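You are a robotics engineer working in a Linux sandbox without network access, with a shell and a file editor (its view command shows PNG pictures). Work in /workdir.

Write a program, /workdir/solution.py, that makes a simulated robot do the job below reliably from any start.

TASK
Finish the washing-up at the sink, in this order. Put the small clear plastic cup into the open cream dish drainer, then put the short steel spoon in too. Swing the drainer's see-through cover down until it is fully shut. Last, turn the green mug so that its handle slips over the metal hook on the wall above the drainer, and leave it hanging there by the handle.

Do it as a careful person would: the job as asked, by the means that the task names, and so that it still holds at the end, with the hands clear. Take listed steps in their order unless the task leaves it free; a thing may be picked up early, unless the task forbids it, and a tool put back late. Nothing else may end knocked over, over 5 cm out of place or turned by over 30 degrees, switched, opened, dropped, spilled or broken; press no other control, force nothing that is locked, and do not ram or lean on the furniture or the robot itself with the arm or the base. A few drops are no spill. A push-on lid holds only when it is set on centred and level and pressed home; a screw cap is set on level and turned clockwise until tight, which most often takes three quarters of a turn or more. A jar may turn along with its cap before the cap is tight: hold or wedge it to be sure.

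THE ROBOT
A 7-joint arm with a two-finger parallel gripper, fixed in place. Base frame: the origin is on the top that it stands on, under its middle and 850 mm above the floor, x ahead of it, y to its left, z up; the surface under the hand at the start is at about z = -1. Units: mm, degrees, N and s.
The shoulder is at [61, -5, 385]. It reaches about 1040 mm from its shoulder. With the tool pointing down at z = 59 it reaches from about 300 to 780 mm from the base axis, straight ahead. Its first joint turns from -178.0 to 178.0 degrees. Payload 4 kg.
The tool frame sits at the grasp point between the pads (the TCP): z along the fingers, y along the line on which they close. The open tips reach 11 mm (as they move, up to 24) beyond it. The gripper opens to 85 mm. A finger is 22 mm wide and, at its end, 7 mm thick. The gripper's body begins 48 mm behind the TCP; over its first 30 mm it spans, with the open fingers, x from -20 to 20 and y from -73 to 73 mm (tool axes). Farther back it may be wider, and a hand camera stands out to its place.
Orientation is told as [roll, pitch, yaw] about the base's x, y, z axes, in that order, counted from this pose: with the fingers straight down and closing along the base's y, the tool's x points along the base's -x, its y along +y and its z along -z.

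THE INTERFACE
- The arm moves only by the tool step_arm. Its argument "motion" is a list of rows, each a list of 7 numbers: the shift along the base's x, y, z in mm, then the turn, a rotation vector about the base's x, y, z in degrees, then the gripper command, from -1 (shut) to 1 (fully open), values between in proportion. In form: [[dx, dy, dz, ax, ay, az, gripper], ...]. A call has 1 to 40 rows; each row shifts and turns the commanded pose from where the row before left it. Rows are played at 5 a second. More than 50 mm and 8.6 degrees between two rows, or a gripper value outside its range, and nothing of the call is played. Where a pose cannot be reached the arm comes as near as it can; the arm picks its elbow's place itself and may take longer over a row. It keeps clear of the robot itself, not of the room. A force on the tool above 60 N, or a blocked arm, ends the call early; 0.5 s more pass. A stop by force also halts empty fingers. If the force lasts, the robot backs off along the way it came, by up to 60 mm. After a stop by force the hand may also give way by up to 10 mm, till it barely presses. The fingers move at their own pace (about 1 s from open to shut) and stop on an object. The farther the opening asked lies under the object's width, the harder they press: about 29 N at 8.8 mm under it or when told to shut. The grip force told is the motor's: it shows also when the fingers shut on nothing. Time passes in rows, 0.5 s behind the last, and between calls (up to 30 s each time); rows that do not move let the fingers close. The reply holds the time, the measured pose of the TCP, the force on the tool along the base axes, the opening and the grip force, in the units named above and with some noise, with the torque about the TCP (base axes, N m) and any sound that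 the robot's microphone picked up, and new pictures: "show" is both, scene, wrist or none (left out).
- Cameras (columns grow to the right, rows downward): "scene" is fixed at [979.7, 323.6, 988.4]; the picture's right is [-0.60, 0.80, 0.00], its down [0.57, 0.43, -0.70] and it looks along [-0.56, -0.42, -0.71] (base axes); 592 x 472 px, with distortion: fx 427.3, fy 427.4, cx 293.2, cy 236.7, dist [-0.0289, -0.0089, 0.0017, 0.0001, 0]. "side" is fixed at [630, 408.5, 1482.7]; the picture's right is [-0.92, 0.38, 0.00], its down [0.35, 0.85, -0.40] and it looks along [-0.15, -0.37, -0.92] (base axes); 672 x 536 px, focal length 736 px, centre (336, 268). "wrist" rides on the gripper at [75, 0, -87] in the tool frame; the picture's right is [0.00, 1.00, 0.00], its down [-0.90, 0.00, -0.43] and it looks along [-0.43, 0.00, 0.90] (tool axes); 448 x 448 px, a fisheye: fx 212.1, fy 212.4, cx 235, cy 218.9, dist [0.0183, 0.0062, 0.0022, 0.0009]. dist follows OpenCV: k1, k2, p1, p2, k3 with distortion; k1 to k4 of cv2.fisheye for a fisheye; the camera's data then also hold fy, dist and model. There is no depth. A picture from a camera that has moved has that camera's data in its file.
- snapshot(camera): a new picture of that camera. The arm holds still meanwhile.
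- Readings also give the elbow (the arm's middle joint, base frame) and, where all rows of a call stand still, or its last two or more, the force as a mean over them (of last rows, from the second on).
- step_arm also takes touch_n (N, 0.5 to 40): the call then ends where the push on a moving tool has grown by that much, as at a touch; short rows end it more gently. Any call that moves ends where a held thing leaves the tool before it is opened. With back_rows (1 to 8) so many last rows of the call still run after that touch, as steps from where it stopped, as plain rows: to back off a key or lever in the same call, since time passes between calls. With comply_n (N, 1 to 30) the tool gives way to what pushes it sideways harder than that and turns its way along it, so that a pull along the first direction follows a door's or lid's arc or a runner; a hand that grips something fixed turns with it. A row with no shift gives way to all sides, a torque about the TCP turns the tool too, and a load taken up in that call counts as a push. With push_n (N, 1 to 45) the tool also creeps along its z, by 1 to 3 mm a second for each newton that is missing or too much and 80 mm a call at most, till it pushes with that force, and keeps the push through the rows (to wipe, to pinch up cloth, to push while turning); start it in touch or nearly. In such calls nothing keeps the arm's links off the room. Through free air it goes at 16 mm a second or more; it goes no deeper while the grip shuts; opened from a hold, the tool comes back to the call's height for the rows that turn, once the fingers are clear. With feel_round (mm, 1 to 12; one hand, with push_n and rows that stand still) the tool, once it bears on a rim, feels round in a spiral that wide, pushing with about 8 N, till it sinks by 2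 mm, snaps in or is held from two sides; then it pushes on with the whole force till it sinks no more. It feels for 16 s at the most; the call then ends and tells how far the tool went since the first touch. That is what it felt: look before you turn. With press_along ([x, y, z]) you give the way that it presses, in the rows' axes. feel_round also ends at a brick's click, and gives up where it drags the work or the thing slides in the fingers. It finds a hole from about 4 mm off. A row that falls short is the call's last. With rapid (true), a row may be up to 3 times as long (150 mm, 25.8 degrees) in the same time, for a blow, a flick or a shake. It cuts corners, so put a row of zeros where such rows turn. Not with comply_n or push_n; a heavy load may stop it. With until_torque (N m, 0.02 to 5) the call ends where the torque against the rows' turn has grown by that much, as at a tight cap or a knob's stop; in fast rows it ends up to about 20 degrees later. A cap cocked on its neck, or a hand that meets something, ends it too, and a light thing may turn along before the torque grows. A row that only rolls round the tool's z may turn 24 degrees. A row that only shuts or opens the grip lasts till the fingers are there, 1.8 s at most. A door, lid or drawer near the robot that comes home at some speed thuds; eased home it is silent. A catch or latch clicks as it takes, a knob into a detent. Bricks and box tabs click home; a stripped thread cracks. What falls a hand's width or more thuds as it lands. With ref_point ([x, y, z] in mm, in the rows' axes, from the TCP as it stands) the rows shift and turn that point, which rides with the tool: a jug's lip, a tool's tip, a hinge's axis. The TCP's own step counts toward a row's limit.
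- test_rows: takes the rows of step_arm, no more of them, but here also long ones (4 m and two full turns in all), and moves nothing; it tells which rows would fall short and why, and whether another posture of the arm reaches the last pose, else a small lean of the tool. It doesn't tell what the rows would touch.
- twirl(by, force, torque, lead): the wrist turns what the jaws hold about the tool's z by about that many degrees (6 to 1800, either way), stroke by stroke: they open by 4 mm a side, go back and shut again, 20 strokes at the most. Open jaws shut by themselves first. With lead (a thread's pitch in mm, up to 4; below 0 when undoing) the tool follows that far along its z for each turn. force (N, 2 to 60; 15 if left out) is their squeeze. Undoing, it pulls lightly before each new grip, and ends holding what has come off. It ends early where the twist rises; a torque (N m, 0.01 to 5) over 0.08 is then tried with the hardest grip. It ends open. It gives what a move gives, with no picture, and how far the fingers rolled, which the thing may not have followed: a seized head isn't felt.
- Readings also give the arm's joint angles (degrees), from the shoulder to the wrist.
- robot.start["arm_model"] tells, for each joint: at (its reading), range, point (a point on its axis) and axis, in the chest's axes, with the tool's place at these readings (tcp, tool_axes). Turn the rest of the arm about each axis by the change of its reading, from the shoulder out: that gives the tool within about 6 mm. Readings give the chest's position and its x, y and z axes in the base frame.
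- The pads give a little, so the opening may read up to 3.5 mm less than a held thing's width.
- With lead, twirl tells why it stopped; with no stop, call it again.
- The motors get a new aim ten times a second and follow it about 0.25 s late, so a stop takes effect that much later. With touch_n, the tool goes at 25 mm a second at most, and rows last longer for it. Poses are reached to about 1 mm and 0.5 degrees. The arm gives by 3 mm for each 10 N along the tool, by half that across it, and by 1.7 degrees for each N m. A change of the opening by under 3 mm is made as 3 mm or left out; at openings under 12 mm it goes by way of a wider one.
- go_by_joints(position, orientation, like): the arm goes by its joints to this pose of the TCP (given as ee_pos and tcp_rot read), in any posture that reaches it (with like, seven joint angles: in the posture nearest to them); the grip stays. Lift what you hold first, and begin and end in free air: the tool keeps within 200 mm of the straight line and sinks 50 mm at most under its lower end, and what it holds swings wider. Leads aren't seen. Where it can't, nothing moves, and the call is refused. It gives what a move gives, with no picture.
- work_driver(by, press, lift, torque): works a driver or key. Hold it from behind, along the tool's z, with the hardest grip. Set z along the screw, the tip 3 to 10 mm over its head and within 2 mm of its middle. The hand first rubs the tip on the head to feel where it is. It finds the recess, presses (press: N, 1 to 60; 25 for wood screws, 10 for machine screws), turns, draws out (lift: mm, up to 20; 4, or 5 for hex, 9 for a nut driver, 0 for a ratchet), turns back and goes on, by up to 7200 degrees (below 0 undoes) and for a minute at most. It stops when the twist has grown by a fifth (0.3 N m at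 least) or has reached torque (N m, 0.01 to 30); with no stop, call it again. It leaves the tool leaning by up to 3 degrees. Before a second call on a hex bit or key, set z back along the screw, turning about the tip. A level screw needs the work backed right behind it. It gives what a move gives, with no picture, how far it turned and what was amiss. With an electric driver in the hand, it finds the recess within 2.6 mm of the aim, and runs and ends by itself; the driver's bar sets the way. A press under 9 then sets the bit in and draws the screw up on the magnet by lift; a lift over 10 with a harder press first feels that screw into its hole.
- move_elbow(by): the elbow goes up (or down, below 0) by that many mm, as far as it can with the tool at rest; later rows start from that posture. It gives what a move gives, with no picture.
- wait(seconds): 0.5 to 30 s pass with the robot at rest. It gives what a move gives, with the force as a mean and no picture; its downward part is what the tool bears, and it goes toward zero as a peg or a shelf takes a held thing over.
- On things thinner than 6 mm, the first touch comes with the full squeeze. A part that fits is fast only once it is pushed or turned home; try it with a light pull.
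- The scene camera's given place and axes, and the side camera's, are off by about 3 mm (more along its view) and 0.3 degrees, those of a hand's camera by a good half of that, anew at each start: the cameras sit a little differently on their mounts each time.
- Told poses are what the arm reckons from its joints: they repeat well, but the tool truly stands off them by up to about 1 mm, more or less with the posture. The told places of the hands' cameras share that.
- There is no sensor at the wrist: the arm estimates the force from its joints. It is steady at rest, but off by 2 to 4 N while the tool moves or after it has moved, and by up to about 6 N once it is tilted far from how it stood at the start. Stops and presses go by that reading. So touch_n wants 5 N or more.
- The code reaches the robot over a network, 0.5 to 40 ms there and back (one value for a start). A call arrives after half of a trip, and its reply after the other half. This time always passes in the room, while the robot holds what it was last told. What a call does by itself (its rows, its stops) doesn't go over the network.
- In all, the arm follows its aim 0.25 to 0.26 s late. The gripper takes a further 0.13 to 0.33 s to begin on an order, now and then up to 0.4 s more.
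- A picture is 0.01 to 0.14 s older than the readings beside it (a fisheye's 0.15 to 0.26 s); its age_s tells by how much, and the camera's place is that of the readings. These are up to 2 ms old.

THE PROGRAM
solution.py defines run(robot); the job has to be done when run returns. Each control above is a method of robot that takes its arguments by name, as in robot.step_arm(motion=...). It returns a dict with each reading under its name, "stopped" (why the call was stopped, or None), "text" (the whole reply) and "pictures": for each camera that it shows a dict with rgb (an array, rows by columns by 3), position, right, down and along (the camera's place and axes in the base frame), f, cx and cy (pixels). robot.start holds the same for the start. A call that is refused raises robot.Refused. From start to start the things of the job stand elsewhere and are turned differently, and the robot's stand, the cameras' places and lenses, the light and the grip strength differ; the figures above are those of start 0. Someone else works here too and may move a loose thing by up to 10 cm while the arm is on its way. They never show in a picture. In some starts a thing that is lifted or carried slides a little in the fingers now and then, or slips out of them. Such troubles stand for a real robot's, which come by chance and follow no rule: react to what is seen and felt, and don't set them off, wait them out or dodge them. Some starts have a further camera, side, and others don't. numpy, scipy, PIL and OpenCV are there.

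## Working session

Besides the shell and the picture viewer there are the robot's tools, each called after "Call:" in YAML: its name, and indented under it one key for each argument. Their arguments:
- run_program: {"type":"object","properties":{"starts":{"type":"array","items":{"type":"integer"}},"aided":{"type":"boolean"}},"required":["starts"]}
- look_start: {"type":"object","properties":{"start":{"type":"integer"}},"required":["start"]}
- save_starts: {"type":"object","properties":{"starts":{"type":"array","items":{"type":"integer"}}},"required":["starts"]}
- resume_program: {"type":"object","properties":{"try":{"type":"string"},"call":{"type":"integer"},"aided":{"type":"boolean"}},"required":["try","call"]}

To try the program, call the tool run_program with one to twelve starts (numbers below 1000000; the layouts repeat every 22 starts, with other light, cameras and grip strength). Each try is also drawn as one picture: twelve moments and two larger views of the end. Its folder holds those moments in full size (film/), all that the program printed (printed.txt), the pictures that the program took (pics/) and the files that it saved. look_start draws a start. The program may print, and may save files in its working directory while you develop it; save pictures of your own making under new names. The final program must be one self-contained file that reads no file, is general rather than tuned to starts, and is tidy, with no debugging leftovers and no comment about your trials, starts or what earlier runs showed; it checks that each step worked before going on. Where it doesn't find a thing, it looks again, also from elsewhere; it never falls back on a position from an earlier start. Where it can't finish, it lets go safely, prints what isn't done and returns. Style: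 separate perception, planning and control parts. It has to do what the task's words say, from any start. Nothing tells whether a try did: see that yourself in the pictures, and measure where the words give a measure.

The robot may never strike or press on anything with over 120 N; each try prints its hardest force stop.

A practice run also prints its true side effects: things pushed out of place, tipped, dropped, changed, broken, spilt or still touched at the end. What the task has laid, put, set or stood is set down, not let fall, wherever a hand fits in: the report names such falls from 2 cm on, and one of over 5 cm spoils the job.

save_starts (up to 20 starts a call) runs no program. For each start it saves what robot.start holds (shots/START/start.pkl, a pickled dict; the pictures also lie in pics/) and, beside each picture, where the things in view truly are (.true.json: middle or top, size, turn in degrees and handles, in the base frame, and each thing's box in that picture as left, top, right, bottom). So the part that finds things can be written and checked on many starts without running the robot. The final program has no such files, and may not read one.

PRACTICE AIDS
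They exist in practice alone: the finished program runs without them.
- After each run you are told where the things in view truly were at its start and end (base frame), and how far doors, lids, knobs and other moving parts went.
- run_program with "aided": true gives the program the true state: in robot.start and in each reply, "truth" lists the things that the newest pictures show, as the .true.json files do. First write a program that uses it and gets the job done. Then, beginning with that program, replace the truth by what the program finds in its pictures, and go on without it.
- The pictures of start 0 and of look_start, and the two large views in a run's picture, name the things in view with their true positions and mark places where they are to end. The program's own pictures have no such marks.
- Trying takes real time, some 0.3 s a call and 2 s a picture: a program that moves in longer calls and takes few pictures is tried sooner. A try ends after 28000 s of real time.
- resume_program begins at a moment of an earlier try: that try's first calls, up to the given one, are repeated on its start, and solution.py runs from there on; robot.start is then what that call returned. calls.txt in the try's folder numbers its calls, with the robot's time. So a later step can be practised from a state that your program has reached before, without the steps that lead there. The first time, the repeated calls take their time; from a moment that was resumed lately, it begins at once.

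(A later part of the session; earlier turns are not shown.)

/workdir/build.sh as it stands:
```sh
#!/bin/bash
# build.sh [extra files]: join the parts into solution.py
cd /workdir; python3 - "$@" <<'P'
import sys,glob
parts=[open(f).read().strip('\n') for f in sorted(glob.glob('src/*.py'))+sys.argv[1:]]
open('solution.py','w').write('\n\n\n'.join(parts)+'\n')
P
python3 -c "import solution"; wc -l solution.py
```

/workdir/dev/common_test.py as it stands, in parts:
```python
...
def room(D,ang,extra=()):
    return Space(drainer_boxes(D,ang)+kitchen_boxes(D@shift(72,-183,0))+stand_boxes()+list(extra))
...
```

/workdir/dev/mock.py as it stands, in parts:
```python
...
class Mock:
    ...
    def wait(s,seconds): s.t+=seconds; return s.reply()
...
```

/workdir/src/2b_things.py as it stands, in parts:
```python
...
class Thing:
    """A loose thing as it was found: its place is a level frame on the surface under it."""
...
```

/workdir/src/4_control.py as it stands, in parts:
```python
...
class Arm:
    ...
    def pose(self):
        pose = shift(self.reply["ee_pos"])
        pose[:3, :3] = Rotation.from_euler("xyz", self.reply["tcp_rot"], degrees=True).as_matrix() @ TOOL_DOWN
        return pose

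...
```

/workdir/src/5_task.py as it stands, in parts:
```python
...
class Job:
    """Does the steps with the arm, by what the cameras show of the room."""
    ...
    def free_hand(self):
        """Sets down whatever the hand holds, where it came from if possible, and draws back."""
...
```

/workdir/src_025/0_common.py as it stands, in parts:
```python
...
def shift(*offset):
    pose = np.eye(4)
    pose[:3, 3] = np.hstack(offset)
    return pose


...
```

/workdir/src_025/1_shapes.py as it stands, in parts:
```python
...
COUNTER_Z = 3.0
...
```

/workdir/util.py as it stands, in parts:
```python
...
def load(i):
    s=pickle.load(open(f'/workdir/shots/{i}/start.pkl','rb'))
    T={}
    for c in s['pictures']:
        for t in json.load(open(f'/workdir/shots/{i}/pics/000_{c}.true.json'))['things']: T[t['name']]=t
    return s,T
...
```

```bash
cd /workdir; cat dev/debug.py; cat dev/replay.py; cat dev/inject2.py; sed -n 1,22p runs/025_start66/calls.txt | cut -c1-200
```

```text
import pickle, sys, time, traceback
np.set_printoptions(precision=1,suppress=True,linewidth=220)
class Spy:
    def __init__(s,robot):
        s._r=robot; s.start=robot.start; s.Refused=robot.Refused; s.log=[]; s.n=0; s.last=robot.start; s.calls=[]
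    def where(s):
        f=sys._getframe(2); out=[]
        while f:
            if isinstance(f.f_locals.get('self'),Job) and f.f_code.co_name not in ('persist','<lambda>','go','check','stow','<genexpr>','wrapped'):
                out.append(f.f_code.co_name+(':'+f.f_locals['name'] if f.f_code.co_name=='put_in' else ''))
            f=f.f_back
        return '.'.join(out[::-1])
    def __getattr__(s,name):
        f=getattr(s._r,name)
        def g(**kw):
            s.n+=1; tag=s.where()
            try: r=f(**kw)
            except s.Refused as e:
                print('#',s.n,name,'REFUSED',str(e)[:40],s.last['joint angles'],s.last['ee_pos'],np.round(kw.get('like',0)),np.round(kw.get('position',0))); raise
            if name=='snapshot':
                s.log.append(dict(n=s.n,tag=tag,cam=kw['camera'],pic=r['pictures'][kw['camera']],ee=s.last['ee_pos'],rot=s.last['tcp_rot'],q=s.last['joint angles'],w=s.last['gripper_width'],truth=r.get('truth'),drainer=JOB.room.drainer,hook=JOB.room.hook))
                print(f"# {s.n} t{s.last['time_s']:.0f} pic {len(s.log)-1} {tag} w{s.last['gripper_width']}")
            elif 'ee_pos' in r:
                s.last=r; s.calls.append((s.n,name,tag,kw,{k:v for k,v in r.items() if k not in ('pictures','truth')}))
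                known=('time_s','ee_pos','tcp_rot','wrist_f','wrist_t','gripper_w','grasp_f','joint','elbow','chest','stops so','hardest press','mean force')
                extra=[l for l in r['text'].split('\n') if not l.startswith(known) and 'as much as was asked' not in l]
                if extra or 'touch_n' in kw:
                    D=JOB.room.drainer
                    print(f"# {s.n} t{r['time_s']:.0f} {name[:4]} {tag} D",apply(invert(D),r['ee_pos']) if D is not None else '','F',r['wrist_force'],'w',r['gripper_width'],r['grasp_force'],[e[:80] for e in extra] if extra else ('touched' if r['stopped'] else 'free'))
            return r
        return g
def show(v):
    D=JOB.room.drainer
    if isinstance(v,Thing): return f'{v.rest} {v.score:.2f} {apply(invert(D),v.place[:3,3])} yaw {bearing((invert(D)@v.place)[:3,0]):.0f}'
    if isinstance(v,Plan): return f'n{len(v.poses)} score {v.score:.0f} pen {v.penalty:.0f} q {v.joints.round().astype(int)}'+(f' grip {v.grip[:3,3]} {v.grip[:3,2]}' if v.grip is not None else '')+(f' goal {v.goal[:2,3]} {bearing(v.goal[:3,0]):.0f}' if isinstance(v.goal,np.ndarray) else '')+(f' seq {v.sequel.score:.0f}' if v.sequel else '')
    if isinstance(v,tuple): return ' '.join(map(show,v))
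    if isinstance(v,np.ndarray) and v.shape==(4,4): return f'{v[:3,3]} {bearing(v[:3,0]):.1f}'
    if isinstance(v,(float,np.floating)): return f'{v:.2f}'
    return str(v)
def traced(f,quiet=lambda *a:False):
    def wrapped(*a,**k):
        t=time.process_time(); v=f(*a,**k)
        if JOB.room.drainer is not None and not quiet(*a) and 'with_sequels' not in [x.name for x in traceback.extract_stack()]: print('    ',f.__name__,*[x for x in a if isinstance(x,str)],show(v),'(%.1fs)'%(time.process_time()-t))
        return v
    return wrapped
for _n in ('find_thing','track_thing','find_mug_grip','mug_hangs','find_open_cover','find_low_cover','refine_hook','find_hook'): globals()[_n]=traced(globals()[_n])
Planner.choose=traced(Planner.choose,lambda s,plans,*a:len(plans[0].poses)==1); Planner.choose_with_sequel=traced(Planner.choose_with_sequel)
_init=Job.__init__
def _keep(self,robot):
    global JOB; JOB=self; _init(self,robot)
Job.__init__=_keep
_watch=Room.watch_drainer
def _w(self,view):
    before=self.drainer; ok=_watch(self,view)
    if ok is not before: print('     drainer',show(self.drainer),'moved',show(invert(before)@self.drainer))
    return ok
Room.watch_drainer=_w
_run=run
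WRAP=lambda robot:robot
def run(robot):
    spy=Spy(WRAP(robot))
    try:
        with open('debug.txt','w',buffering=1) as f, contextlib.redirect_stdout(f):
            try: _run(spy)
            except Exception: traceback.print_exc(file=f)
            print('end t',spy.last['time_s'],'drainer',show(JOB.room.drainer))
    finally:
        for l in open('debug.txt'):
            if not l.startswith(('#','   ')): print(l.rstrip()[:110])
        pickle.dump(spy.log,open('log.pkl','wb')); pickle.dump(spy.calls,open('calls.pkl','wb'))
import pickle,sys
d,a,b=sys.argv[1],int(sys.argv[2]),int(sys.argv[3])
c=[(n,name,kw) for n,name,tag,kw,r in pickle.load(open(f'runs/{d}/calls.pkl','rb')) if a<n<=b]
open('solution.py','w').write(f'''
import numpy as np
CALLS={c!r}
def run(robot):
    for n,name,kw in CALLS:
        r=getattr(robot,name)(**kw)
        print(n,name,len(kw.get("motion",[])),r["ee_pos"],r["tcp_rot"],r["wrist_force"],r["gripper_width"],(r["stopped"] or "")[:30])
        robot.wait(seconds=0.5)
        for cam in ("wrist","scene"): s=robot.snapshot(camera=cam)
        print("   ",[{{k:v for k,v in t.items() if k not in ("box","name","size")}} for t in s.get("truth",[]) if "mug" in t["name"]])
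''')
class Inject:
    """skips cup and spoon; lets the mug fall once, tilted, during its lift"""
    def __init__(s,robot):
        s._r=robot; s.start=robot.start; s.Refused=robot.Refused; s.done=False
        s.rng=np.random.default_rng(int(robot.start['pictures']['scene']['rgb'].sum()))
    def __getattr__(s,n): return getattr(s._r,n)
    def step_arm(s,motion,**k):
        L=JOB.load
        if L and L.lifted is None and not s.done and len(motion)>4:
            s.done=True; h=s.rng.uniform(60,105); n=int(np.searchsorted(np.cumsum([m[2] for m in motion]),h))+1
            r=s._r.step_arm(motion=motion[:n])
            if r['stopped']: return r
            t=heading(s.rng.uniform(0,360))*s.rng.uniform(2,6)
            r=s._r.step_arm(motion=[[0,0,0,*map(float,t),-1]]*4)
            print('INJECT at',apply(invert(JOB.room.drainer),r['ee_pos']),'tilt %.0f'%(4*np.linalg.norm(t)))
            s._r.step_arm(motion=[[0]*6+[-0.5]]); s._r.wait(seconds=0.5); s._r.step_arm(motion=[[0,0,15,0,0,0,-0.5]]*2); r=dict(s._r.step_arm(motion=[[0]*6+[-1]])); r['stopped']='stopped: injected'
            return r
        return s._r.step_arm(motion=motion,**k)
WRAP=Inject
Job.stow=lambda s,n:None
Job.put_back=lambda s:None
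1 11.0 s go_by_joints
2 16.9 s go_by_joints
3 17.9 s wait
4 17.9 s snapshot
5 29.4 s step_arm
6 32.4 s go_by_joints
7 35.2 s go_by_joints
8 38.2 s go_by_joints
9 39.3 s wait
10 39.3 s snapshot
11 40.3 s step_arm
12 42.6 s step_arm
13 44.2 s step_arm
14 46.7 s step_arm
15 51.2 s step_arm
16 53.3 s step_arm
17 54.6 s step_arm
18 56.5 s step_arm
19 60.0 s go_by_joints
20 61.0 s wait
21 61.0 s snapshot
22 65.8 s step_arm
```

```bash
cd /workdir; cat src/2b_things.py
```

```text
@dataclass
class Kind:
    """How a loose thing looks and lies. A rest is its pose in a level frame, with the headings worth trying."""

    outline: object
    rests: dict
    core: np.ndarray
    green: bool
    sure: float


@dataclass
class Thing:
    """A loose thing as it was found: its place is a level frame on the surface under it."""

    name: str
    rest: str
    place: np.ndarray
    score: float

    @property
    def lie(self):
        return KINDS[self.name].rests[self.rest][0]

    @property
    def pose(self):
        return self.place @ self.lie


def on_its_side(foot, top, height, roll=0.0):
    """A vessel lying with its mouth towards x."""
    taper = np.degrees(np.arctan2(top - foot, height))
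    return shift(-height / 2, 0, 0) @ turn(Y, 90 - taper) @ shift(-foot, 0, 0) @ turn(Z, roll)


def on_its_head(height):
    return turn(X, 180, height / 2 * Z)


KINDS = {
    "cup": Kind(cup_outline, {"upright": (np.eye(4), [0]), "inverted": (on_its_head(CUP_HEIGHT), [0]),
                              "lying": (on_its_side(CUP_FOOT_R, CUP_TOP_R + 1, CUP_HEIGHT), range(0, 360, 12))},
                np.vstack([ring(18, 30, 4)[0], ring(31, 68, 8)[0]]), False, 0.27),
    "spoon": Kind(SPOON_OUTLINE, {"upright": (np.eye(4), range(0, 360, 8))},
                  np.array([(x, 0, 8) for x in (-40, 0, 40)]), False, 0.31),
    "mug": Kind(mug_outline, {"upright": (np.eye(4), range(0, 360, 8)), "inverted": (on_its_head(MUG_HEIGHT), range(0, 360, 8)),
                              "lying left": (on_its_side(MUG_BODY_R, MUG_R + 2, MUG_HEIGHT, 58), range(0, 360, 8)),
                              "lying right": (on_its_side(MUG_BODY_R, MUG_R + 2, MUG_HEIGHT, -58), range(0, 360, 8))},
                ring(31, 68, 12)[0], True, 0.5),
}

HAND_CAMERA_RANGE = 240.0


def in_tub(spots):
    """Whether spots in the drainer's frame lie within the rim."""
    half, back, front, _ = TUB_RIM
    return (np.abs(spots[..., 0]) < half) & (spots[..., 1] > back) & (spots[..., 1] < front)


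def off_wall(spots):
    """How far spots in the drainer's frame lie outside the tub's wall at their height; below 0 they are inside."""
    half, back, front, _ = TUB_RIM
    inset = np.interp(spots[..., 2], (0, TUB_RIM_Z), (32, 16))
    return np.maximum.reduce([np.abs(spots[..., 0]) - half, back - spots[..., 1], spots[..., 1] - front]) + inset


def open_spots(drainer, view, step):
    """Level frames on the counter, the tub's floor and its ribs on which the camera has a good view."""
    frames = lattice(np.arange(-330, 420, step), np.arange(-150, 410, step))
    x, y = frames[:, :2, 3].T
    inside = (np.abs(x) < 150) & (y > -105) & (y < 175)
    frames[:, 2, 3] = np.where(inside, np.where(x < RIBS_X[0] - 12, TUB_FLOOR_Z, RIBS_Z), COUNTER_Z)
    eye, tops = apply(invert(drainer), view.eye), frames[:, :3, 3] + 15 * Z
    at_rim = tops + (eye - tops) * (TUB_RIM_Z - tops[:, 2:]) / (eye[2] - tops[:, 2:])
    beside = (np.abs(x) > 185) | (y > 205)
    near = np.hypot(x - eye[0], y - eye[1]) < (HAND_CAMERA_RANGE if view.fisheye else np.inf)
    return drainer @ frames[near & np.where(in_tub(at_rim), inside, beside)]


def has_room(drainer, poses, kind, others):
    """Whether a thing at each of these poses would be clear of the tub's wall and of the other vessels."""
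    points = kind.core @ poses[:, :3, :3].transpose(0, 2, 1) + poses[:, None, :3, 3]
    sides = off_wall(apply(invert(drainer), points))
    free = (sides > 0).all(1) | (sides < 0).all(1)
    for other in others:
        free &= np.linalg.norm((points - apply(other.pose, 40 * Z))[..., :2], axis=-1).min(1) > 22
        free &= np.linalg.norm((points.mean(1) - apply(other.pose, 40 * Z))[:, :2], axis=-1) > 38
    return free


def handle_contrast(view, poses):
    """How much greener the picture is along the mug's handle than to both sides of it."""
    line = stroke([(45, 0, 66.5)] + MUG_HANDLE[1:-1], 5)[0]
    on, left, right = (view.read(view.green, poses, line + side * Y) for side in (0, -11, 11))
    return (on - np.maximum(left, right)).clip(0).mean(1)


def cup_tint(view, poses):
    """How much pinker the picture is within the cup's outline than round it, as the cup tints the cream tub."""
    middle = CUP_HEIGHT / 2 * Z
    wall = np.vstack([ring(CUP_TOP_R, CUP_HEIGHT, 20)[0], ring(31, 41, 12)[0], ring(CUP_FOOT_R, 0, 12)[0]]) - middle
    within, round_it = (view.read(view.pink, poses, middle + scale * wall) for scale in (0.8, 1.25))
    seen = within[..., 1] * round_it[..., 1]
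    return (seen * np.clip(within[..., 0] - round_it[..., 0], -1.3, 1.3)).sum(1) / np.maximum(seen.sum(1), 0.7 * len(wall))


def likeness(views, name, rest, blurred=False):
    """A score for places of a thing in this rest, from its outline and its colour."""
    kind = KINDS[name]
    edges, lie = backing(views, kind.outline, blurred), kind.rests[rest][0]

    def colour(view, places):
        poses = places @ lie
        green = view.read(view.green, poses, kind.core).mean(1)
        if kind.green:
            return 0.15 * green + 0.25 * handle_contrast(view, poses)
        on_tub_floor = np.abs(places[:, 2, 3] - TUB_FLOOR_Z) < 6
        return 0.5 * (on_tub_floor * cup_tint(view, poses) if name == "cup" else 0) - 0.4 * green
    return lambda places: edges(places @ lie) + np.mean([colour(view, places) for view in views], 0)


def fit_thing(views, thing, caution=0.0, swivel=3.0):
    """The thing at the nearby place that fits the views best."""
    spread = (3, 3, 0, 0, 0, swivel * (len(KINDS[thing.name].rests[thing.rest][1]) > 1))
    place, score = climb(likeness(views, thing.name, thing.rest), thing.place, spread, caution=caution)
    return replace(thing, place=place, score=score)


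def candidates(view, drainer, name, rest, others=()):
    """The few places in this view that look most like the thing in this rest."""
    kind = KINDS[name]
    lie, yaws = kind.rests[rest]
    spots = open_spots(drainer, view, 5)
    clear, green = (view.read(field, spots @ lie, kind.core).mean(1) for field in (view.clear, view.green))
    places = (spots[(clear > 0.7) & ((green > 0.3) == kind.green), None] @ lattice(0, 0, yaws=yaws)).reshape(-1, 4, 4)
    parts = np.array_split(places, 1 + len(places) // 30000)
    parts = [part for part in (part[has_room(drainer, part @ lie, kind, others)] for part in parts) if len(part)]
    if not parts:
        return []
    places, scores = np.concatenate(parts), np.concatenate([likeness([view], name, rest, True)(part) for part in parts])
    return [Thing(name, rest, place, 0.0) for place in peaks(places, scores - rib_handicap(places), 6, 20)]


def rib_handicap(places):
    """The ribs' many edges flatter any outline that is laid on them."""
    return 0.1 * (places[..., 2, 3] > (TUB_FLOOR_Z + RIBS_Z) / 2)


def trust(views, thing):
    """A fitted thing's score, less what chance may have lent it."""
    patchiness = np.mean([view.patchiness(thing.pose, KINDS[thing.name].outline) for view in views])
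    return thing.score - 0.55 * patchiness - rib_handicap(thing.place) - 0.07 * (thing.rest != "upright")


def find_thing(views, drainer, name, rests, lenience=1.0, others=()):
    """The best match for a thing in one of these rests, away from the others; None if that is not good enough."""
    finds = [fit_thing(views, thing) for view in views for rest in rests
             for thing in candidates(view, drainer, name, rest, others)]
    thing, score = best_fit((thing, trust(views, thing)) for thing in finds)
    return replace(thing, score=score) if score > lenience * KINDS[name].sure else None


def track_thing(view, thing, reach):
    """The thing if it still is within reach of its place and turned much as it was, else None."""
    steps = np.arange(-reach, reach + 1, 3)
    places = thing.place @ lattice(steps, steps)
    starts = peaks(places, likeness([view], thing.name, thing.rest, True)(places), 3, 6)
    found = max((fit_thing([view], replace(thing, place=place), 0.003, 1.2) for place in starts), key=lambda fit: fit.score)
    return found if found.score > KINDS[thing.name].sure else None


def hidden_handle(grip):
    """The share of the mug's handle that the hand's camera cannot see at this grip."""
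    return behind_mug(stroke(MUG_HANDLE, 6)[0], apply(grip, CAMERA_IN_TOOL[None, :3, 3])).mean()


def find_mug_grip(view, tool, grip):
    """The tool's pose in the frame of the mug that it holds. What the picture cannot tell stays as in the planned grip."""
    swivel, fits = 4 * (hidden_handle(grip) < 0.5), []
    for pivot in (0, -14, 14):
        pose = tool @ turn(Y, pivot) @ invert(grip)
        for blurred, spread in ((True, (3, 3, 3, 3, 3, swivel)), (False, (2, 2, 2, 3, 3, swivel))):
            pose, score = climb(likeness([view], "mug", "upright", blurred), pose, spread, pose @ shift(70 * Z), 0.004, 10, 112)
        fits.append((pose, score - 0.003 * distance(pose @ grip, tool)[1]))
    pose, score = best_fit(fits)
    return invert(pose) @ tool if score > 0.35 else grip


def mug_hangs(view, hook):
    """Whether the mug's green fills the room just under the hook."""
    steps = (-15, 0, 15)
    return view.read(view.green, hook[None], lattice(steps, 40, np.add(steps, 441))[:, :3, 3]).mean() > 0.4


class Room:
    """What is known of the drainer, its cover, the hook and the loose things."""

    def __init__(self):
        self.drainer = self.hook = self.cover_angle = None
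        self.sightings = []
        self.things = {}
        self.doubts = []

    def take_overview(self, views):
        """Learns what it can from one view of each camera; the hand's camera tells the drainer's place best."""
        fits = [(view, *find_drainer(view)) for view in sorted(views, key=lambda view: not view.fisheye)]
        seen = [(view, drainer) for view, drainer, score in fits if score > 0.45]
        if seen and self.drainer is None:
            self.drainer = seen[0][1]
            self.sightings = [self.drainer]
        seen = [(view, drainer, self.drainer @ invert(drainer)) for view, drainer in seen if not view.fisheye]
        angle, score = best_fit(find_open_cover(view, drainer) for view, drainer, _ in seen)
        self.cover_angle = angle if score > 0.62 else None
        for view, drainer, mend in seen:
            hook, score = find_hook(view, drainer)
            if score > 0.3 and self.hook is None:
                self.hook = mend @ hook
        for name in [name for name in ("mug", "cup") if name not in self.things]:
            finds = [(find_thing([view], drainer, name, ["upright"], 0.6, self.vessels(name)), mend)
                     for view, drainer, mend in seen]
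            finds = [replace(thing, place=mend @ thing.place) for thing, mend in finds if thing]
            if finds:
                self.things[name] = max(finds, key=lambda thing: thing.score)

    def vessels(self, but):
        return [thing for name, thing in self.things.items() if name not in (but, "spoon")]

    def find(self, views, name, lenience=1.0):
        """Looks for a thing in close views, apart from the vessels about and from finds that came to nothing."""
        mug = name != "mug" and find_thing(views[-1:], self.drainer, "mug", ["upright"])
        if mug:
            self.things["mug"] = mug
        return find_thing(views, self.drainer, name, KINDS[name].rests, lenience, self.vessels(name) + self.doubts)

    def watch_drainer(self, view):
        """The drainer's frame as this view shows it. Each view of all of it goes into the mean that is kept."""
        pose, score = climb(backing([view], DRAINER_OUTLINE), self.drainer, (3, 3, 0, 0, 0, 0.8))
        if score < 0.48:
            pose, score = find_drainer(view)
        if score < 0.48:
            return self.drainer
        self.sightings = [pose] + [earlier for earlier in self.sightings[:3] if distance(earlier, pose)[0] < 18]
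        mean = np.mean(self.sightings, 0)
        self.drainer = frame(mean[:3, 3], Z, mean[:3, 0])
        return pose

    def spot(self, thing):
        """Where a thing is in the drainer's frame."""
        return apply(invert(self.drainer), thing.place[:3, 3])

    def yaw(self, thing):
        """Which way a thing is turned in the drainer's frame."""
        return bearing((invert(self.drainer) @ thing.place)[:3, 0])
```

```bash
cd /workdir; cat src/3_planning.py; ls shots | head -50 | tr '\n' ' '
```

```text
# ======================================================================================
# Planning
# ======================================================================================

class ArmModel:
    """Kinematics of the arm for whole batches of joint angles, and its outline as balls."""

    # (from joint, to joint, part of the way, radius) and (joint, offset along its axis, radius)
    LINK_BALLS = [(1, 3, .2, 58), (1, 3, .35, 50), (1, 3, .5, 48), (1, 3, .65, 50), (1, 3, .82, 58),
                  (3, 5, .2, 56), (3, 5, .35, 46), (3, 5, .5, 41), (3, 5, .65, 40), (3, 5, .82, 48),
                  (5, 6, .3, 48), (5, 6, .55, 40), (5, 6, .8, 40)]
    JOINT_BALLS = [(3, -28, 54), (3, 28, 54), (5, -22, 44), (5, 22, 44)]
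    SHOULDER_R = 85.0
    BACKWARD_LEAN = 22.0                        # the upper arm stays out of the room behind the shoulder

    def __init__(self, start):
        model = start["arm_model"]
        chest = shift(start["chest position"])
        chest[:3, :3] = np.transpose(start["chest axes"])
        self.at = np.array(model["at"])
        self.low, self.high = np.transpose(model["range"]).astype(float)
        self.low[1] = -self.BACKWARD_LEAN
        self.points = apply(chest, model["point"])
        self.axes = unit(np.array(model["axis"]) @ chest[:3, :3].T)
        x, _, z = np.array(model["tool_axes"])
        self.home = chest @ frame(model["tcp"], z, x)

    def forward(self, joints):
        """Tool poses, joint points and joint axes for joints of shape (n, 7)."""
        count = len(joints)
        spins = np.radians(joints - self.at)[..., None] * self.axes
        turns = Rotation.from_rotvec(spins.reshape(-1, 3)).as_matrix().reshape(count, 7, 3, 3)
        motion = np.tile(np.eye(4), (count, 1, 1))
        points, axes = np.empty((2, count, 7, 3))
        for i in range(7):
            points[:, i] = motion[:, :3, :3] @ self.points[i] + motion[:, :3, 3]
            axes[:, i] = motion[:, :3, :3] @ self.axes[i]
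            motion[:, :3, :3] = motion[:, :3, :3] @ turns[:, i]
            motion[:, :3, 3] = points[:, i] - motion[:, :3, :3] @ self.points[i]
        return motion @ self.home, points, axes

    def solve(self, joints, goal, rounds):
        """Least-motion steps towards the goal, as the robot takes them; gives joints and misses."""
        for done in range(rounds + 1):
            tools, points, axes = self.forward(joints)
            spin = Rotation.from_matrix(goal[:3, :3] @ tools[:, :3, :3].transpose(0, 2, 1)).as_rotvec()
            error = np.hstack([(goal[:3, 3] - tools[:, :3, 3]) / 1000, 0.3 * spin])
            miss = 1000 * np.abs(error).max(1)
            if done == rounds or miss.max() < 0.2:
                return joints, miss
            effect = np.concatenate([np.cross(axes, tools[:, None, :3, 3] - points) / 1000, 0.3 * axes], 2)
            damped = effect.transpose(0, 2, 1) @ effect + 1e-4 * np.eye(6)
            step = (effect @ np.linalg.solve(damped, error[..., None]))[..., 0]
            step *= np.minimum(1, 0.5 / (np.abs(step).max(1, keepdims=True) + 1e-9))
            joints = np.clip(joints + np.degrees(step), self.low, self.high)

    def track(self, joints, poses):
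        """Joint paths (n, poses, 7) that follow the poses from these joints, and their worst misses."""
        path, worst = [], np.zeros(len(joints))
        for pose in poses:
            joints, miss = self.solve(joints, pose, 3)
            path.append(joints)
            worst = np.maximum(worst, miss)
        return np.stack(path, 1), worst

    def slack(self, joints):
        """Degrees left to the nearest joint limit; a stretched elbow counts as one."""
        low = self.low + 10 * (np.arange(7) == 3)
        return np.minimum(joints - low, self.high - joints).min(-1)

    def balls(self, joints, hand):
        """Centres (n, balls, 3) and radii of the arm's balls, followed by those of the hand."""
        tools, points, axes = self.forward(joints)
        centres = [points[:, a] + part * (points[:, b] - points[:, a]) for a, b, part, _ in self.LINK_BALLS]
        centres += [points[:, joint] + offset * axes[:, joint] for joint, offset, _ in self.JOINT_BALLS]
        carried = hand[:, :3] @ tools[:, :3, :3].transpose(0, 2, 1) + tools[:, None, :3, 3]
        radii = [ball[-1] for ball in self.LINK_BALLS + self.JOINT_BALLS]
        return np.concatenate([np.stack(centres, 1), carried], 1), np.r_[radii, hand[:, 3]]


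def hand_balls(opening, fingers=True, load=()):
    """The hand as balls (x, y, z, radius) in the tool frame, with those of what it carries."""
    balls = [(0, 0, -135, 40), (0, 0, -105, 40), (-40, 0, -100, 25), (82, 0, -98, 21), (55, 0, -115, 14),
             (58, 0, -155, 22), (0, 0, -66, 22)]
    for side in (-1, 1):
        balls += [(58, 30 * side, -155, 22), (0, (42 + opening / 9) * side, -70, 22),
                  (0, (opening / 2 + 13) * side, -34 - (FULL_OPENING - opening) / 12, 20)]
        if fingers:
            tip = FINGER_REACH - 13 * (opening / FULL_OPENING) ** 2
            balls += [(0, (opening / 2 + 3) * side, tip - depth, 11) for depth in (8, 28)]
    return np.array(balls + list(load), float)


def box(pose, low, high):
    """A box as (pose of its middle, half sizes)."""
    low, high = np.array(low, float), np.array(high, float)
    return pose @ shift((low + high) / 2), (high - low) / 2


def panels(pose, profile, half_width):
    """Thin boxes along a (y, z) profile that is drawn out along x."""
    boxes = []
    for a, b in zip(profile, profile[1:]):
        run = np.array([0.0, b[0] - a[0], b[1] - a[1]])
        boxes.append(box(pose @ frame((0, *a), run, X), (-half_width, -3, 0), (half_width, 3, np.linalg.norm(run))))
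    return boxes


def drainer_boxes(drainer):
    """The tub with its ribs and fixed hood."""
    half, back, front, _ = TUB_RIM
    boxes = [box(drainer, (-half + 20, back + 20, 0), (half - 20, front - 20, TUB_FLOOR_Z)),
             box(drainer, (-5, -100, 0), (140, 155, 55))]
    boxes += panels(drainer, [(front - 35, 0), (front - 20, TUB_RIM_Z)], half - 25)
    boxes += [box(drainer, (-half + 15, front - 18, TUB_RIM_Z - 14), (half - 15, front + 2, TUB_RIM_Z + 2)),
              box(drainer, (-half, back, 0), (half, back + 35, 210))]
    boxes += panels(drainer, [(back + 10, 200), (-100, 270), (0, 279)], 190)
    for side in (np.eye(4), np.diag([-1.0, 1, 1, 1])):
        boxes += [box(drainer @ side, (half - 32, back, 0), (half - 16, front - 25, TUB_RIM_Z)),
                  box(drainer @ side, (half - 18, back, TUB_RIM_Z - 14), (half + 2, front - 15, TUB_RIM_Z + 2)),
                  box(drainer @ side, (182, back + 10, TUB_RIM_Z), (191, 3, 275))]
    return boxes


def cover_boxes(drainer, angle):
    cover = drainer @ cover_pose(angle)
    boxes = panels(cover, COVER_PROFILE, 192) + [box(cover, TAB - np.divide(TAB_SIZE, 2), TAB + np.divide(TAB_SIZE, 2))]
    for x in (-192, 182):
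        boxes += [box(cover, (x, 0, 128), (x + 10, 150, 270)), box(cover, (x, 150, 128), (x + 10, 210, 215))]
    return boxes


def kitchen_boxes(wall):
    """Counter, wall, hook and tap around a frame that lies on the counter under the hook's foot."""
    return [box(np.eye(4), (-2000, -2000, -100), (2000, 2000, COUNTER_Z)),
            box(wall, (-2000, -200, 0), (2000, 0, 2000)),
            box(wall, (-4, 0, 482), (4, 46, 520)),
            box(wall, (285, 12, 0), (345, 102, 262)),
            box(wall, (305, 72, 200), (365, 224, 268))]


def stand_boxes():
    """The robot's own plate, first link and camera mast."""
    base = np.eye(4)
    return [box(base, (-95, -132, 0), (122, 215, 102)), box(base, (15, -45, 0), (105, 45, 300)),
            box(base, (-80, 145, 0), (-30, 195, 1000))]


class Space:
    """Boxes that the robot has to keep clear of."""

    def __init__(self, boxes):
        self.inverse = np.array([invert(pose) for pose, _ in boxes], np.float32)
        self.half = np.array([half for _, half in boxes], np.float32)

    def gaps(self, centres, radii):
        """Distance from each ball to the nearest box."""
        flat = np.ascontiguousarray(centres.reshape(-1, 3).T, np.float32)
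        nearest = np.full(flat.shape[1], np.inf, np.float32)
        for inverse, half in zip(self.inverse, self.half):
            outside = np.abs(inverse[:3, :3] @ flat + inverse[:3, 3:]) - half[:, None]
            np.maximum(outside, 0, out=outside)
            np.minimum(nearest, np.einsum("ij,ij->j", outside, outside), out=nearest)
        return np.sqrt(nearest).reshape(centres.shape[:-1]) - radii

    def gaps_at(self, poses, balls):
        """The clearance, at each of these poses, of a body that is given as balls."""
        poses = np.reshape(poses, (-1, 4, 4))
        return self.gaps(balls[:, :3] @ poses[:, :3, :3].transpose(0, 2, 1) + poses[:, None, :3, 3], balls[:, 3]).min(1)


@dataclass
class Plan:
    """A stretch of tool poses, with the grip (the tool in the thing's frame) and where the thing is to be set down."""

    poses: list
    penalty: float = 0.0
    grip: np.ndarray = None
    goal: np.ndarray = None
    score: float = 0.0
    joints: np.ndarray = None
    end: np.ndarray = None
    sequel: object = None


class Planner:
    """Picks postures for stretches of tool motion, and finds joint paths between postures."""

    TRAVEL_WEIGHTS = np.array([1.0, 1.0, 0.7, 0.7, 0.45, 0.45, 0.25])
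    TRAVEL_GAP = 35.0

    def __init__(self, model):
        self.model = model
        self.random = np.random.default_rng(0)

    def gaps(self, joints, space, hand):
        """Clearance of the arm, and of the hand also from the shoulder, for joints of any leading shape."""
        centres, radii = self.model.balls(joints.reshape(-1, 7), hand)
        gaps = space.gaps(centres, radii)
        off_shoulder = np.linalg.norm(centres - self.model.points[1], axis=-1) - radii - self.model.SHOULDER_R
        parts = gaps[:, :-len(hand)], np.minimum(gaps, off_shoulder)[:, -len(hand):]
        return [part.min(1).reshape(joints.shape[:-1]) for part in parts]

    @classmethod
    def travel(cls, a, b):
        return np.linalg.norm((a - b) * cls.TRAVEL_WEIGHTS, axis=-1)

    def postures(self, pose, joints, count=80):
        """A spread of joint angles that put the tool at this pose."""
        seeds = self.random.uniform(self.model.low, self.model.high, (count, 7)) * [.6, .6, .7, .8, .9, .8, .9]
        seeds[:count // 4] = joints + self.random.normal(0, 25, (count // 4, 7))
        seeds[0] = joints
        found, miss = self.model.solve(np.clip(seeds, self.model.low, self.model.high), pose, 30)
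        return found[miss < 0.5]

    def rate(self, starts, poses, space, hand):
        """How well the tool can follow the poses from each posture (below 0 it cannot), and the last postures."""
        paths, miss = self.model.track(starts, subdivide(poses[:1] + poses, 25, 6))
        arm_gap, hand_gap = (gap.min(1) for gap in self.gaps(paths, space, hand))
        slack = self.model.slack(paths).min(1)
        wrist_bend = np.abs(paths[..., 5]).min(1)
        jump = np.abs(np.diff(paths, axis=1, prepend=paths[:, :1])).max((1, 2))
        score = (100 + np.minimum(arm_gap, 30) + np.minimum(arm_gap, 60) + 2 * np.minimum(hand_gap, 20)
                 + 2 * np.minimum(slack, 15) + 1.5 * np.minimum(wrist_bend, 30) - np.maximum(jump - 12, 0))
        fault = np.minimum.reduce([arm_gap - 15, hand_gap, slack - 2, wrist_bend - 10, 1.5 - miss, 30 - jump])
        return np.where(fault < 0, fault, score), paths[:, -1]

    def hopeful(self, plans, space, hand):
        """The plans that keep the hand clear, the most promising first."""
        hopes = []
        for plan in plans:
            poses = np.array(plan.poses)
            gap = space.gaps_at(np.concatenate([poses, (poses[1:] + poses[:-1]) / 2]), hand).min()
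            if gap > 0:
                hopes.append((2 * min(gap, 20) - plan.penalty + self.random.uniform(0, 1), plan))
        return [plan for _, plan in sorted(hopes, key=lambda hope: -hope[0])]

    def feasible(self, plans, joints, space, hand, effort):
        """Yields the plans that the arm can follow, each with its score and its best first and last postures."""
        for plan in plans:
            starts = self.postures(plan.poses[0], joints)
            if len(starts):
                rating, ends = self.rate(starts, plan.poses, space, hand)
                score = np.where(rating > 0, rating - plan.penalty - effort * self.travel(starts, joints), -np.inf)
                if rating.max() > 0:
                    yield replace(plan, score=score.max(), joints=starts[score.argmax()], end=ends[score.argmax()])

    @staticmethod
    def best(plans, among):
        plans = list(itertools.islice(plans, among))
        if not plans:
            raise Impasse("no clear way for the arm was found")
        return max(plans, key=lambda plan: plan.score)

    def choose(self, plans, joints, space, hand, among=8, effort=0.15):
        """The best among so many of the most promising plans that the arm can follow."""
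        return self.best(self.feasible(self.hopeful(plans, space, hand), joints, space, hand, effort), among)

    def choose_with_sequel(self, plans, sequels, joints, space, hand, effort, least):
        """The plan that scores best together with the best of the plans that can follow it."""
        def with_sequels(plans):
            for plan in plans:
                with contextlib.suppress(Impasse):
                    sequel = self.choose(sequels(plan), plan.end, space, hand, 2, effort)
                    if sequel.score > least:
                        yield replace(plan, score=plan.score + sequel.score, sequel=sequel)

        plans = (plan for plan in self.hopeful(plans, space, hand) if self.hopeful(sequels(plan), space, hand))
        return self.best(with_sequels(self.feasible(plans, joints, space, hand, 0.15)), 10)

    def way_out(self, joints, pose, space, hand):
        """The pose, straight back along the tool, from which the arm can travel."""
        poses = [backed(pose, length) for length in range(0, 101, 20)]
        path = self.model.track(joints[None], poses)[0][0]
        return poses[np.minimum(np.minimum(*self.gaps(path, space, hand)), self.TRAVEL_GAP).argmax()]

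    def route(self, start, goal, space, hand):
        """Joint waypoints from start to goal that keep clear (two trees grown until they meet)."""
        ends = np.array([start, goal])
        end_gaps = np.minimum(*self.gaps(ends, space, hand))

        def free_part(a, b):
            """How much of each straight piece from a to b is clear."""
            count = int(np.clip(self.travel(a, b).max() / 1.5, 4, 90))
            parts = np.arange(1, count + 1) / count
            joints = a[:, None] + parts[:, None] * (b - a)[:, None]
            near_ends = end_gaps - 2 + 0.8 * self.travel(joints[..., None, :], ends)
            clear = np.minimum(*self.gaps(joints, space, hand)) >= np.minimum(self.TRAVEL_GAP, near_ends.min(-1))
            return np.cumprod(clear, 1).sum(1) / count

        if free_part(ends[:1], ends[1:])[0] == 1:
            return [start, goal]
        return self.shorten(self.connect(ends, free_part), free_part)

    def connect(self, ends, free_part):
        trees = [[[end]] for end in ends]
        for _ in range(60):
            for tree, end in zip(trees, ends):
                tips = np.array([branch[-1] for branch in tree])
                spread = self.random.uniform(3, 35, (40, 1)) / self.TRAVEL_WEIGHTS ** 0.5
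                aims = tips[self.random.integers(len(tips), size=40)] + spread * self.random.normal(size=(40, 7))
                aims = np.clip(aims, self.model.low + 4, self.model.high - 4)
                nearest = self.travel(aims[:, None], tips).argmin(1)
                for index, aim, part in zip(nearest, aims, free_part(tips[nearest], aims)):
                    if part > 0.3:
                        tree.append(tree[index] + [tips[index] + part * (aim - tips[index])])
            first, second = (self.random.integers(len(tree), size=40) for tree in trees)
            second[:15] = 0
            a, b = (np.array([tree[i][-1] for i in picks]) for tree, picks in zip(trees, (first, second)))
            joined = [trees[0][i] + trees[1][k][::-1] for i, k, part in zip(first, second, free_part(a, b)) if part == 1]
            if joined:
                return min(joined, key=self.length)
        raise Impasse("no clear path for the arm was found")

    def length(self, path):
        return self.travel(np.array(path[1:]), np.array(path[:-1])).sum() + 8 * len(path)

    def shorten(self, path, free_part):
        """Drops waypoints and draws the others in, as long as the path stays clear."""
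        for _ in range(4):
            index = 1
            while index < len(path) - 1:
                before, here, after = path[index - 1:index + 2]
                if free_part(before[None], after[None])[0] == 1:
                    del path[index]
                    continue
                line = before + self.random.uniform(0, 1, (16, 1)) * (after - before)
                tries = here + self.random.uniform(0, 1, (16, 7)) * self.random.uniform(0.2, 1, (16, 1)) * (line - here)
                befores, afters = np.tile(before, (16, 1)), np.tile(after, (16, 1))
                clear = np.minimum(free_part(befores, tries), free_part(tries, afters)) == 1
                path[index] = min([here, *tries[clear]], key=lambda via: self.length([before, via, after]))
                index += 1
        return path


0 1 10 11 12 13 14 15 16 17 18 19 2 20 21 22 23 24 25 26 27 3 4 5 6 7 8 9 
```

Call:
save_starts:
  starts: [63,66,72,73,75]

```text
shots/63: start.pkl, pics/000_scene.true.json, pics/000_wrist.true.json, pics/000_side.true.json
shots/66: start.pkl, pics/000_scene.true.json, pics/000_wrist.true.json, pics/000_side.true.json
shots/72: start.pkl, pics/000_scene.true.json, pics/000_wrist.true.json, pics/000_side.true.json
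shots/73: start.pkl, pics/000_scene.true.json, pics/000_wrist.true.json, pics/000_side.true.json
shots/75: start.pkl, pics/000_scene.true.json, pics/000_wrist.true.json, pics/000_side.true.json
```

```bash
cd /workdir; cat > dev/resume_t.py <<'E'
START=@S@
class Resume:
    """goes on right after a cup slip of an earlier try; only cup and spoon are done"""
    def __init__(s,robot):
        s._r=robot; s.Refused=robot.Refused
        s.start=pickle.load(open(f'/workdir/shots/{START}/start.pkl','rb'))
    def __getattr__(s,n): return getattr(s._r,n)
WRAP=Resume
_gb=Job.get_bearings
def _gb2(self):
    _gb(self)
    arm=self.arm
    arm.reply=arm.robot.wait(seconds=0.5); arm.aim=arm.pose; arm.asked_opening=0
    self.room.things['cup']=Thing('cup','upright',shift(*arm.pose[:2,3],COUNTER_Z),0.0)
    self.free_hand()
Job.get_bearings=_gb2
Job.shut_cover=lambda s:None
Job.hang_mug=lambda s:None
E
cat > dev/R.sh <<'E'
#!/bin/bash
cd /workdir; sed "s/@S@/$1/" dev/resume_t.py > /tmp/resume.py; ./build.sh dev/debug.py /tmp/resume.py
E
chmod +x dev/R.sh; dev/R.sh 66; for s in 025_start66 025_start72 025_start73 025_start75 023_start63; do grep -n -m2 -B2 "slipped" runs/$s/debug.txt | cut -c1-220; done
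```

```text
1936 solution.py
16-     choose n3 score 279 pen 0 q [ 50  57  95 125 126 -59  10]  (0.1s)
17-# 16 t53 step put_in:cup D [-78.4  55.7 195.8] F [0.0, 0.6, 0.1] w 0.0 ['heard: thud', 'stopped in row 8: the held thing left the tool; the commanded pose is now the me']
18:Mishap: the cup slipped out of the fingers
15-# 11 t34 step put_in:cup.take D [250.3 319.   78.9] F [0.1, -0.2, 1.6] w 36.1 free
16-# 14 t42 step put_in:cup D [-59.9  70.3 229.7] F [-1.2, 0.3, 0.4] w 0.0 ['stopped in row 18: the held thing left the tool; the commanded pose is now the m']
17:Mishap: the cup slipped out of the fingers
15-# 14 t37 step put_in:cup.take D [219.8 317.6  78.4] F [-0.6, 1.1, 0.7] w 36.4 free
16-# 17 t45 step put_in:cup D [-78.   54.8 228.3] F [0.0, 1.5, 0.9] w 0.0 ['heard: thud', 'stopped in row 16: the held thing left the tool; the commanded pose is now the m']
17:Mishap: the cup slipped out of the fingers
15-# 13 t42 step put_in:cup.take D [230.5 340.2  78. ] F [1.2, -0.7, 0.0] w 36.7 free
16-# 16 t50 step put_in:cup D [-78.2  54.9 228.3] F [0.4, 0.1, 0.0] w 0.0 ['heard: thud', 'stopped in row 17: the held thing left the tool; the commanded pose is now the m']
17:Mishap: the cup slipped out of the fingers
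15-# 15 t40 step put_in:cup.take D [259.2 311.3  78.8] F [-0.8, -0.1, -0.5] w 36.4 free
16-# 18 t49 step put_in:cup D [-68.8  63.2 228.8] F [0.3, -0.1, -0.2] w 0.0 ['stopped in row 19: the held thing left the tool; the commanded pose is now the m']
17:Mishap: the cup slipped out of the fingers
```

Call:
resume_program:
  try: "025_start66"
  call: 16

```text
start 66: the program ran to its end; ended at 192 s after 74 calls; force stops 0; side effects: none; picture: runs/030_start66/film.png
truly, at the start (base frame, mm): clear plastic cup middle [729.0, 51.0, 44.0], turned -93.0 degrees; dish drainer top [388.0, -88.0, 18.0], turned -90.0 degrees; short steel spoon middle [570.0, 143.0, 7.0], turned 0.0 degrees; drainer cover middle [478.0, -163.0, 421.0], turned to 112.0 degrees (shut 0.0, open 112.0); enamel mug middle [743.0, -105.0, 42.0], turned 95.0 degrees; drainer wall hook top [550.0, -318.0, 486.0], turned -180.0 degrees
truly, at the end (base frame, mm): clear plastic cup middle [374.0, -135.0, 49.0], turned 148.0 degrees; dish drainer top [388.0, -88.0, 18.0], turned -90.0 degrees; short steel spoon middle [384.0, -51.0, 21.0], turned -50.0 degrees; drainer cover middle [478.0, -162.0, 421.0], turned to 112.0 degrees (shut 0.0, open 112.0); enamel mug middle [743.0, -105.0, 42.0], turned 95.0 degrees; drainer wall hook top [550.0, -318.0, 486.0], turned -180.0 degrees; covered dish drainer middle [478.0, -138.0, 140.0], turned -90.0 degrees
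truly, parts that move: drainer cover turns from 0 (shut) to 112 (open) degrees: 112 at the start, 112 to 112 on the way, 112 at the end; kitchen tap lever turns from 0 (shut) to 80 (open) degrees: 0 at the start, 0 to 0 on the way, 0 at the end
Mishap: the cup slipped out of the fingers
Done: cup and spoon are in the drainer, its cover is shut and the mug hangs on the hook.
end t 192.4 drainer [ 475.  -170.5    0. ] 0.1
```

```bash
cd /workdir; cut -c1-230 runs/030_start66/debug.txt | head -70; dev/R.sh 72
```

```text
     find_open_cover 112.00 0.95 (0.0s)
     find_open_cover 111.50 0.94 (0.0s)
     find_hook [ 545.7 -345.5    5.8] -0.0 0.46 (0.1s)
     find_hook [ 550.3 -341.3    2.9] -0.2 0.56 (0.1s)
     find_thing mug upright 0.54 [265.7  43.3   3. ] yaw 96 (0.3s)
     find_thing mug upright 0.69 [272.3  46.    3. ] yaw 100 (0.1s)
     find_thing cup upright 0.31 [255.  214.9   3. ] yaw -1 (0.2s)
     find_thing cup upright 0.53 [259.5 218.4   3. ] yaw -1 (0.2s)
# 7 t70 pic 0 put_in:cup.take.locate.look_round.look_from w20.1
     drainer [ 474.5 -170.4    0. ] 0.4 moved [ 2.4 -2.   0. ] -0.2
     find_thing mug None (0.0s)
     find_thing cup lying 0.54 [-101.5  -22.9   18. ] yaw -134 (1.2s)
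     choose_with_sequel n4 score 523 pen 32 q [ 34  71  64 102 146 -58  85] grip [-1.8  0.  29.1] [0.9 0.  0.4] goal [-105.   30.] -134 seq 297 (1.5s)
# 13 t84 pic 1 put_in:cup.take w80.4
     track_thing lying 0.80 [-102.8  -21.1   18. ] yaw -134 (0.0s)
# 15 t88 step put_in:cup.take D [-92.1  -9.5  48.5] F [2.1, 2.0, 1.8] w 80.4 0.0 free
# 22 t96 step put_in:cup.lift D [-92.4  -9.2  63.8] F [2.7, 0.1, 2.3] w 63.2 0.0 ['stopped in row 1: the held thing left the tool; the commanded pose is now the me']
Mishap: the cup slipped out of the fingers
# 26 t101 pic 2 put_in:cup.take.locate.look_round.look_from w60.0
     drainer [ 474.5 -170.4    0. ] 0.2 moved [0.  0.1 0. ] -0.2
     find_thing mug None (0.0s)
     find_thing cup lying 0.51 [-103.  -21.   18.] yaw -131 (1.5s)
     choose_with_sequel n4 score 542 pen 32 q [ 35  70  63 104 148 -55  85] grip [-1.8  0.  29.1] [0.9 0.  0.4] goal [-105.   30.] -131 seq 298 (1.7s)
# 30 t112 pic 3 put_in:cup.take w80.1
     track_thing lying 0.81 [-102.   -22.1   18. ] yaw -132 (0.0s)
# 32 t115 step put_in:cup.take D [-91.1  -9.7  48.3] F [2.2, 0.0, 1.9] w 80.1 0.1 free
     choose n3 score 298 pen 0 q [ 32  68  49 109 153 -44  75] (0.0s)
# 44 t128 step put_in:cup D [-94.5  42.2  60.5] F [1.8, 1.0, 2.1] w 60.0 8.7 free
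# 45 t130 step put_in:cup.set_down D [-93.9  41.5  48.3] F [2.4, 0.7, 2.2] w 60.0 8.6 touched
# 49 t134 pic 4 put_in:cup w80.1
     track_thing lying 0.68 [-107.4   30.7   18. ] yaw -131 (0.0s)
# 53 t139 pic 5 put_in:spoon.take.locate.look_round.look_from w80.1
     find_thing mug None (0.0s)
     find_thing spoon upright 0.40 [ 95.9 309.1   3. ] yaw 89 (1.3s)
     choose_with_sequel n7 score 501 pen 2 q [ 52  71  76  90 109 -77 -57] grip [ 2.  0. 24.] [ 0.  0. -1.] goal [-88. 122.] 40 seq 253 (1.7s)
# 58 t154 pic 6 put_in:spoon.take w26.9
     track_thing upright 0.51 [ 98.6 315.    3. ] yaw 90 (0.0s)
# 60 t158 step put_in:spoon.take D [ 98.6 317.1  36.2] F [1.8, 0.7, 1.7] w 26.9 0.0 free
# 61 t160 step put_in:spoon.take D [ 99.  317.1  26.8] F [0.3, -0.3, 0.6] w 26.9 0.1 touched
     choose n3 score 251 pen 0 q [ 44  62  92 128 113 -75 -58] (0.0s)
# 65 t173 step put_in:spoon D [-86.7 122.8  54.2] F [0.9, 0.3, 0.5] w 14.8 43.7 free
# 66 t174 step put_in:spoon.set_down D [-86.5 122.9  43.8] F [0.9, -0.3, 1.4] w 14.8 43.8 touched
# 70 t179 pic 7 put_in:spoon w27.5
     track_thing upright 0.57 [-86.2 120.4  18. ] yaw 40 (0.0s)
# 74 t192 pic 8 put_back.review.look_from w27.5
     drainer [ 475.  -170.5    0. ] 0.1 moved [ 0.5 -0.2  0. ] -0.1
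     track_thing lying 0.66 [-105.3   28.1   18. ] yaw -132 (0.1s)
     track_thing upright 0.59 [-91.7 116.2  18. ] yaw 41 (0.0s)
Done: cup and spoon are in the drainer, its cover is shut and the mug hangs on the hook.
end t 192.4 drainer [ 475.  -170.5    0. ] 0.1
1936 solution.py
```

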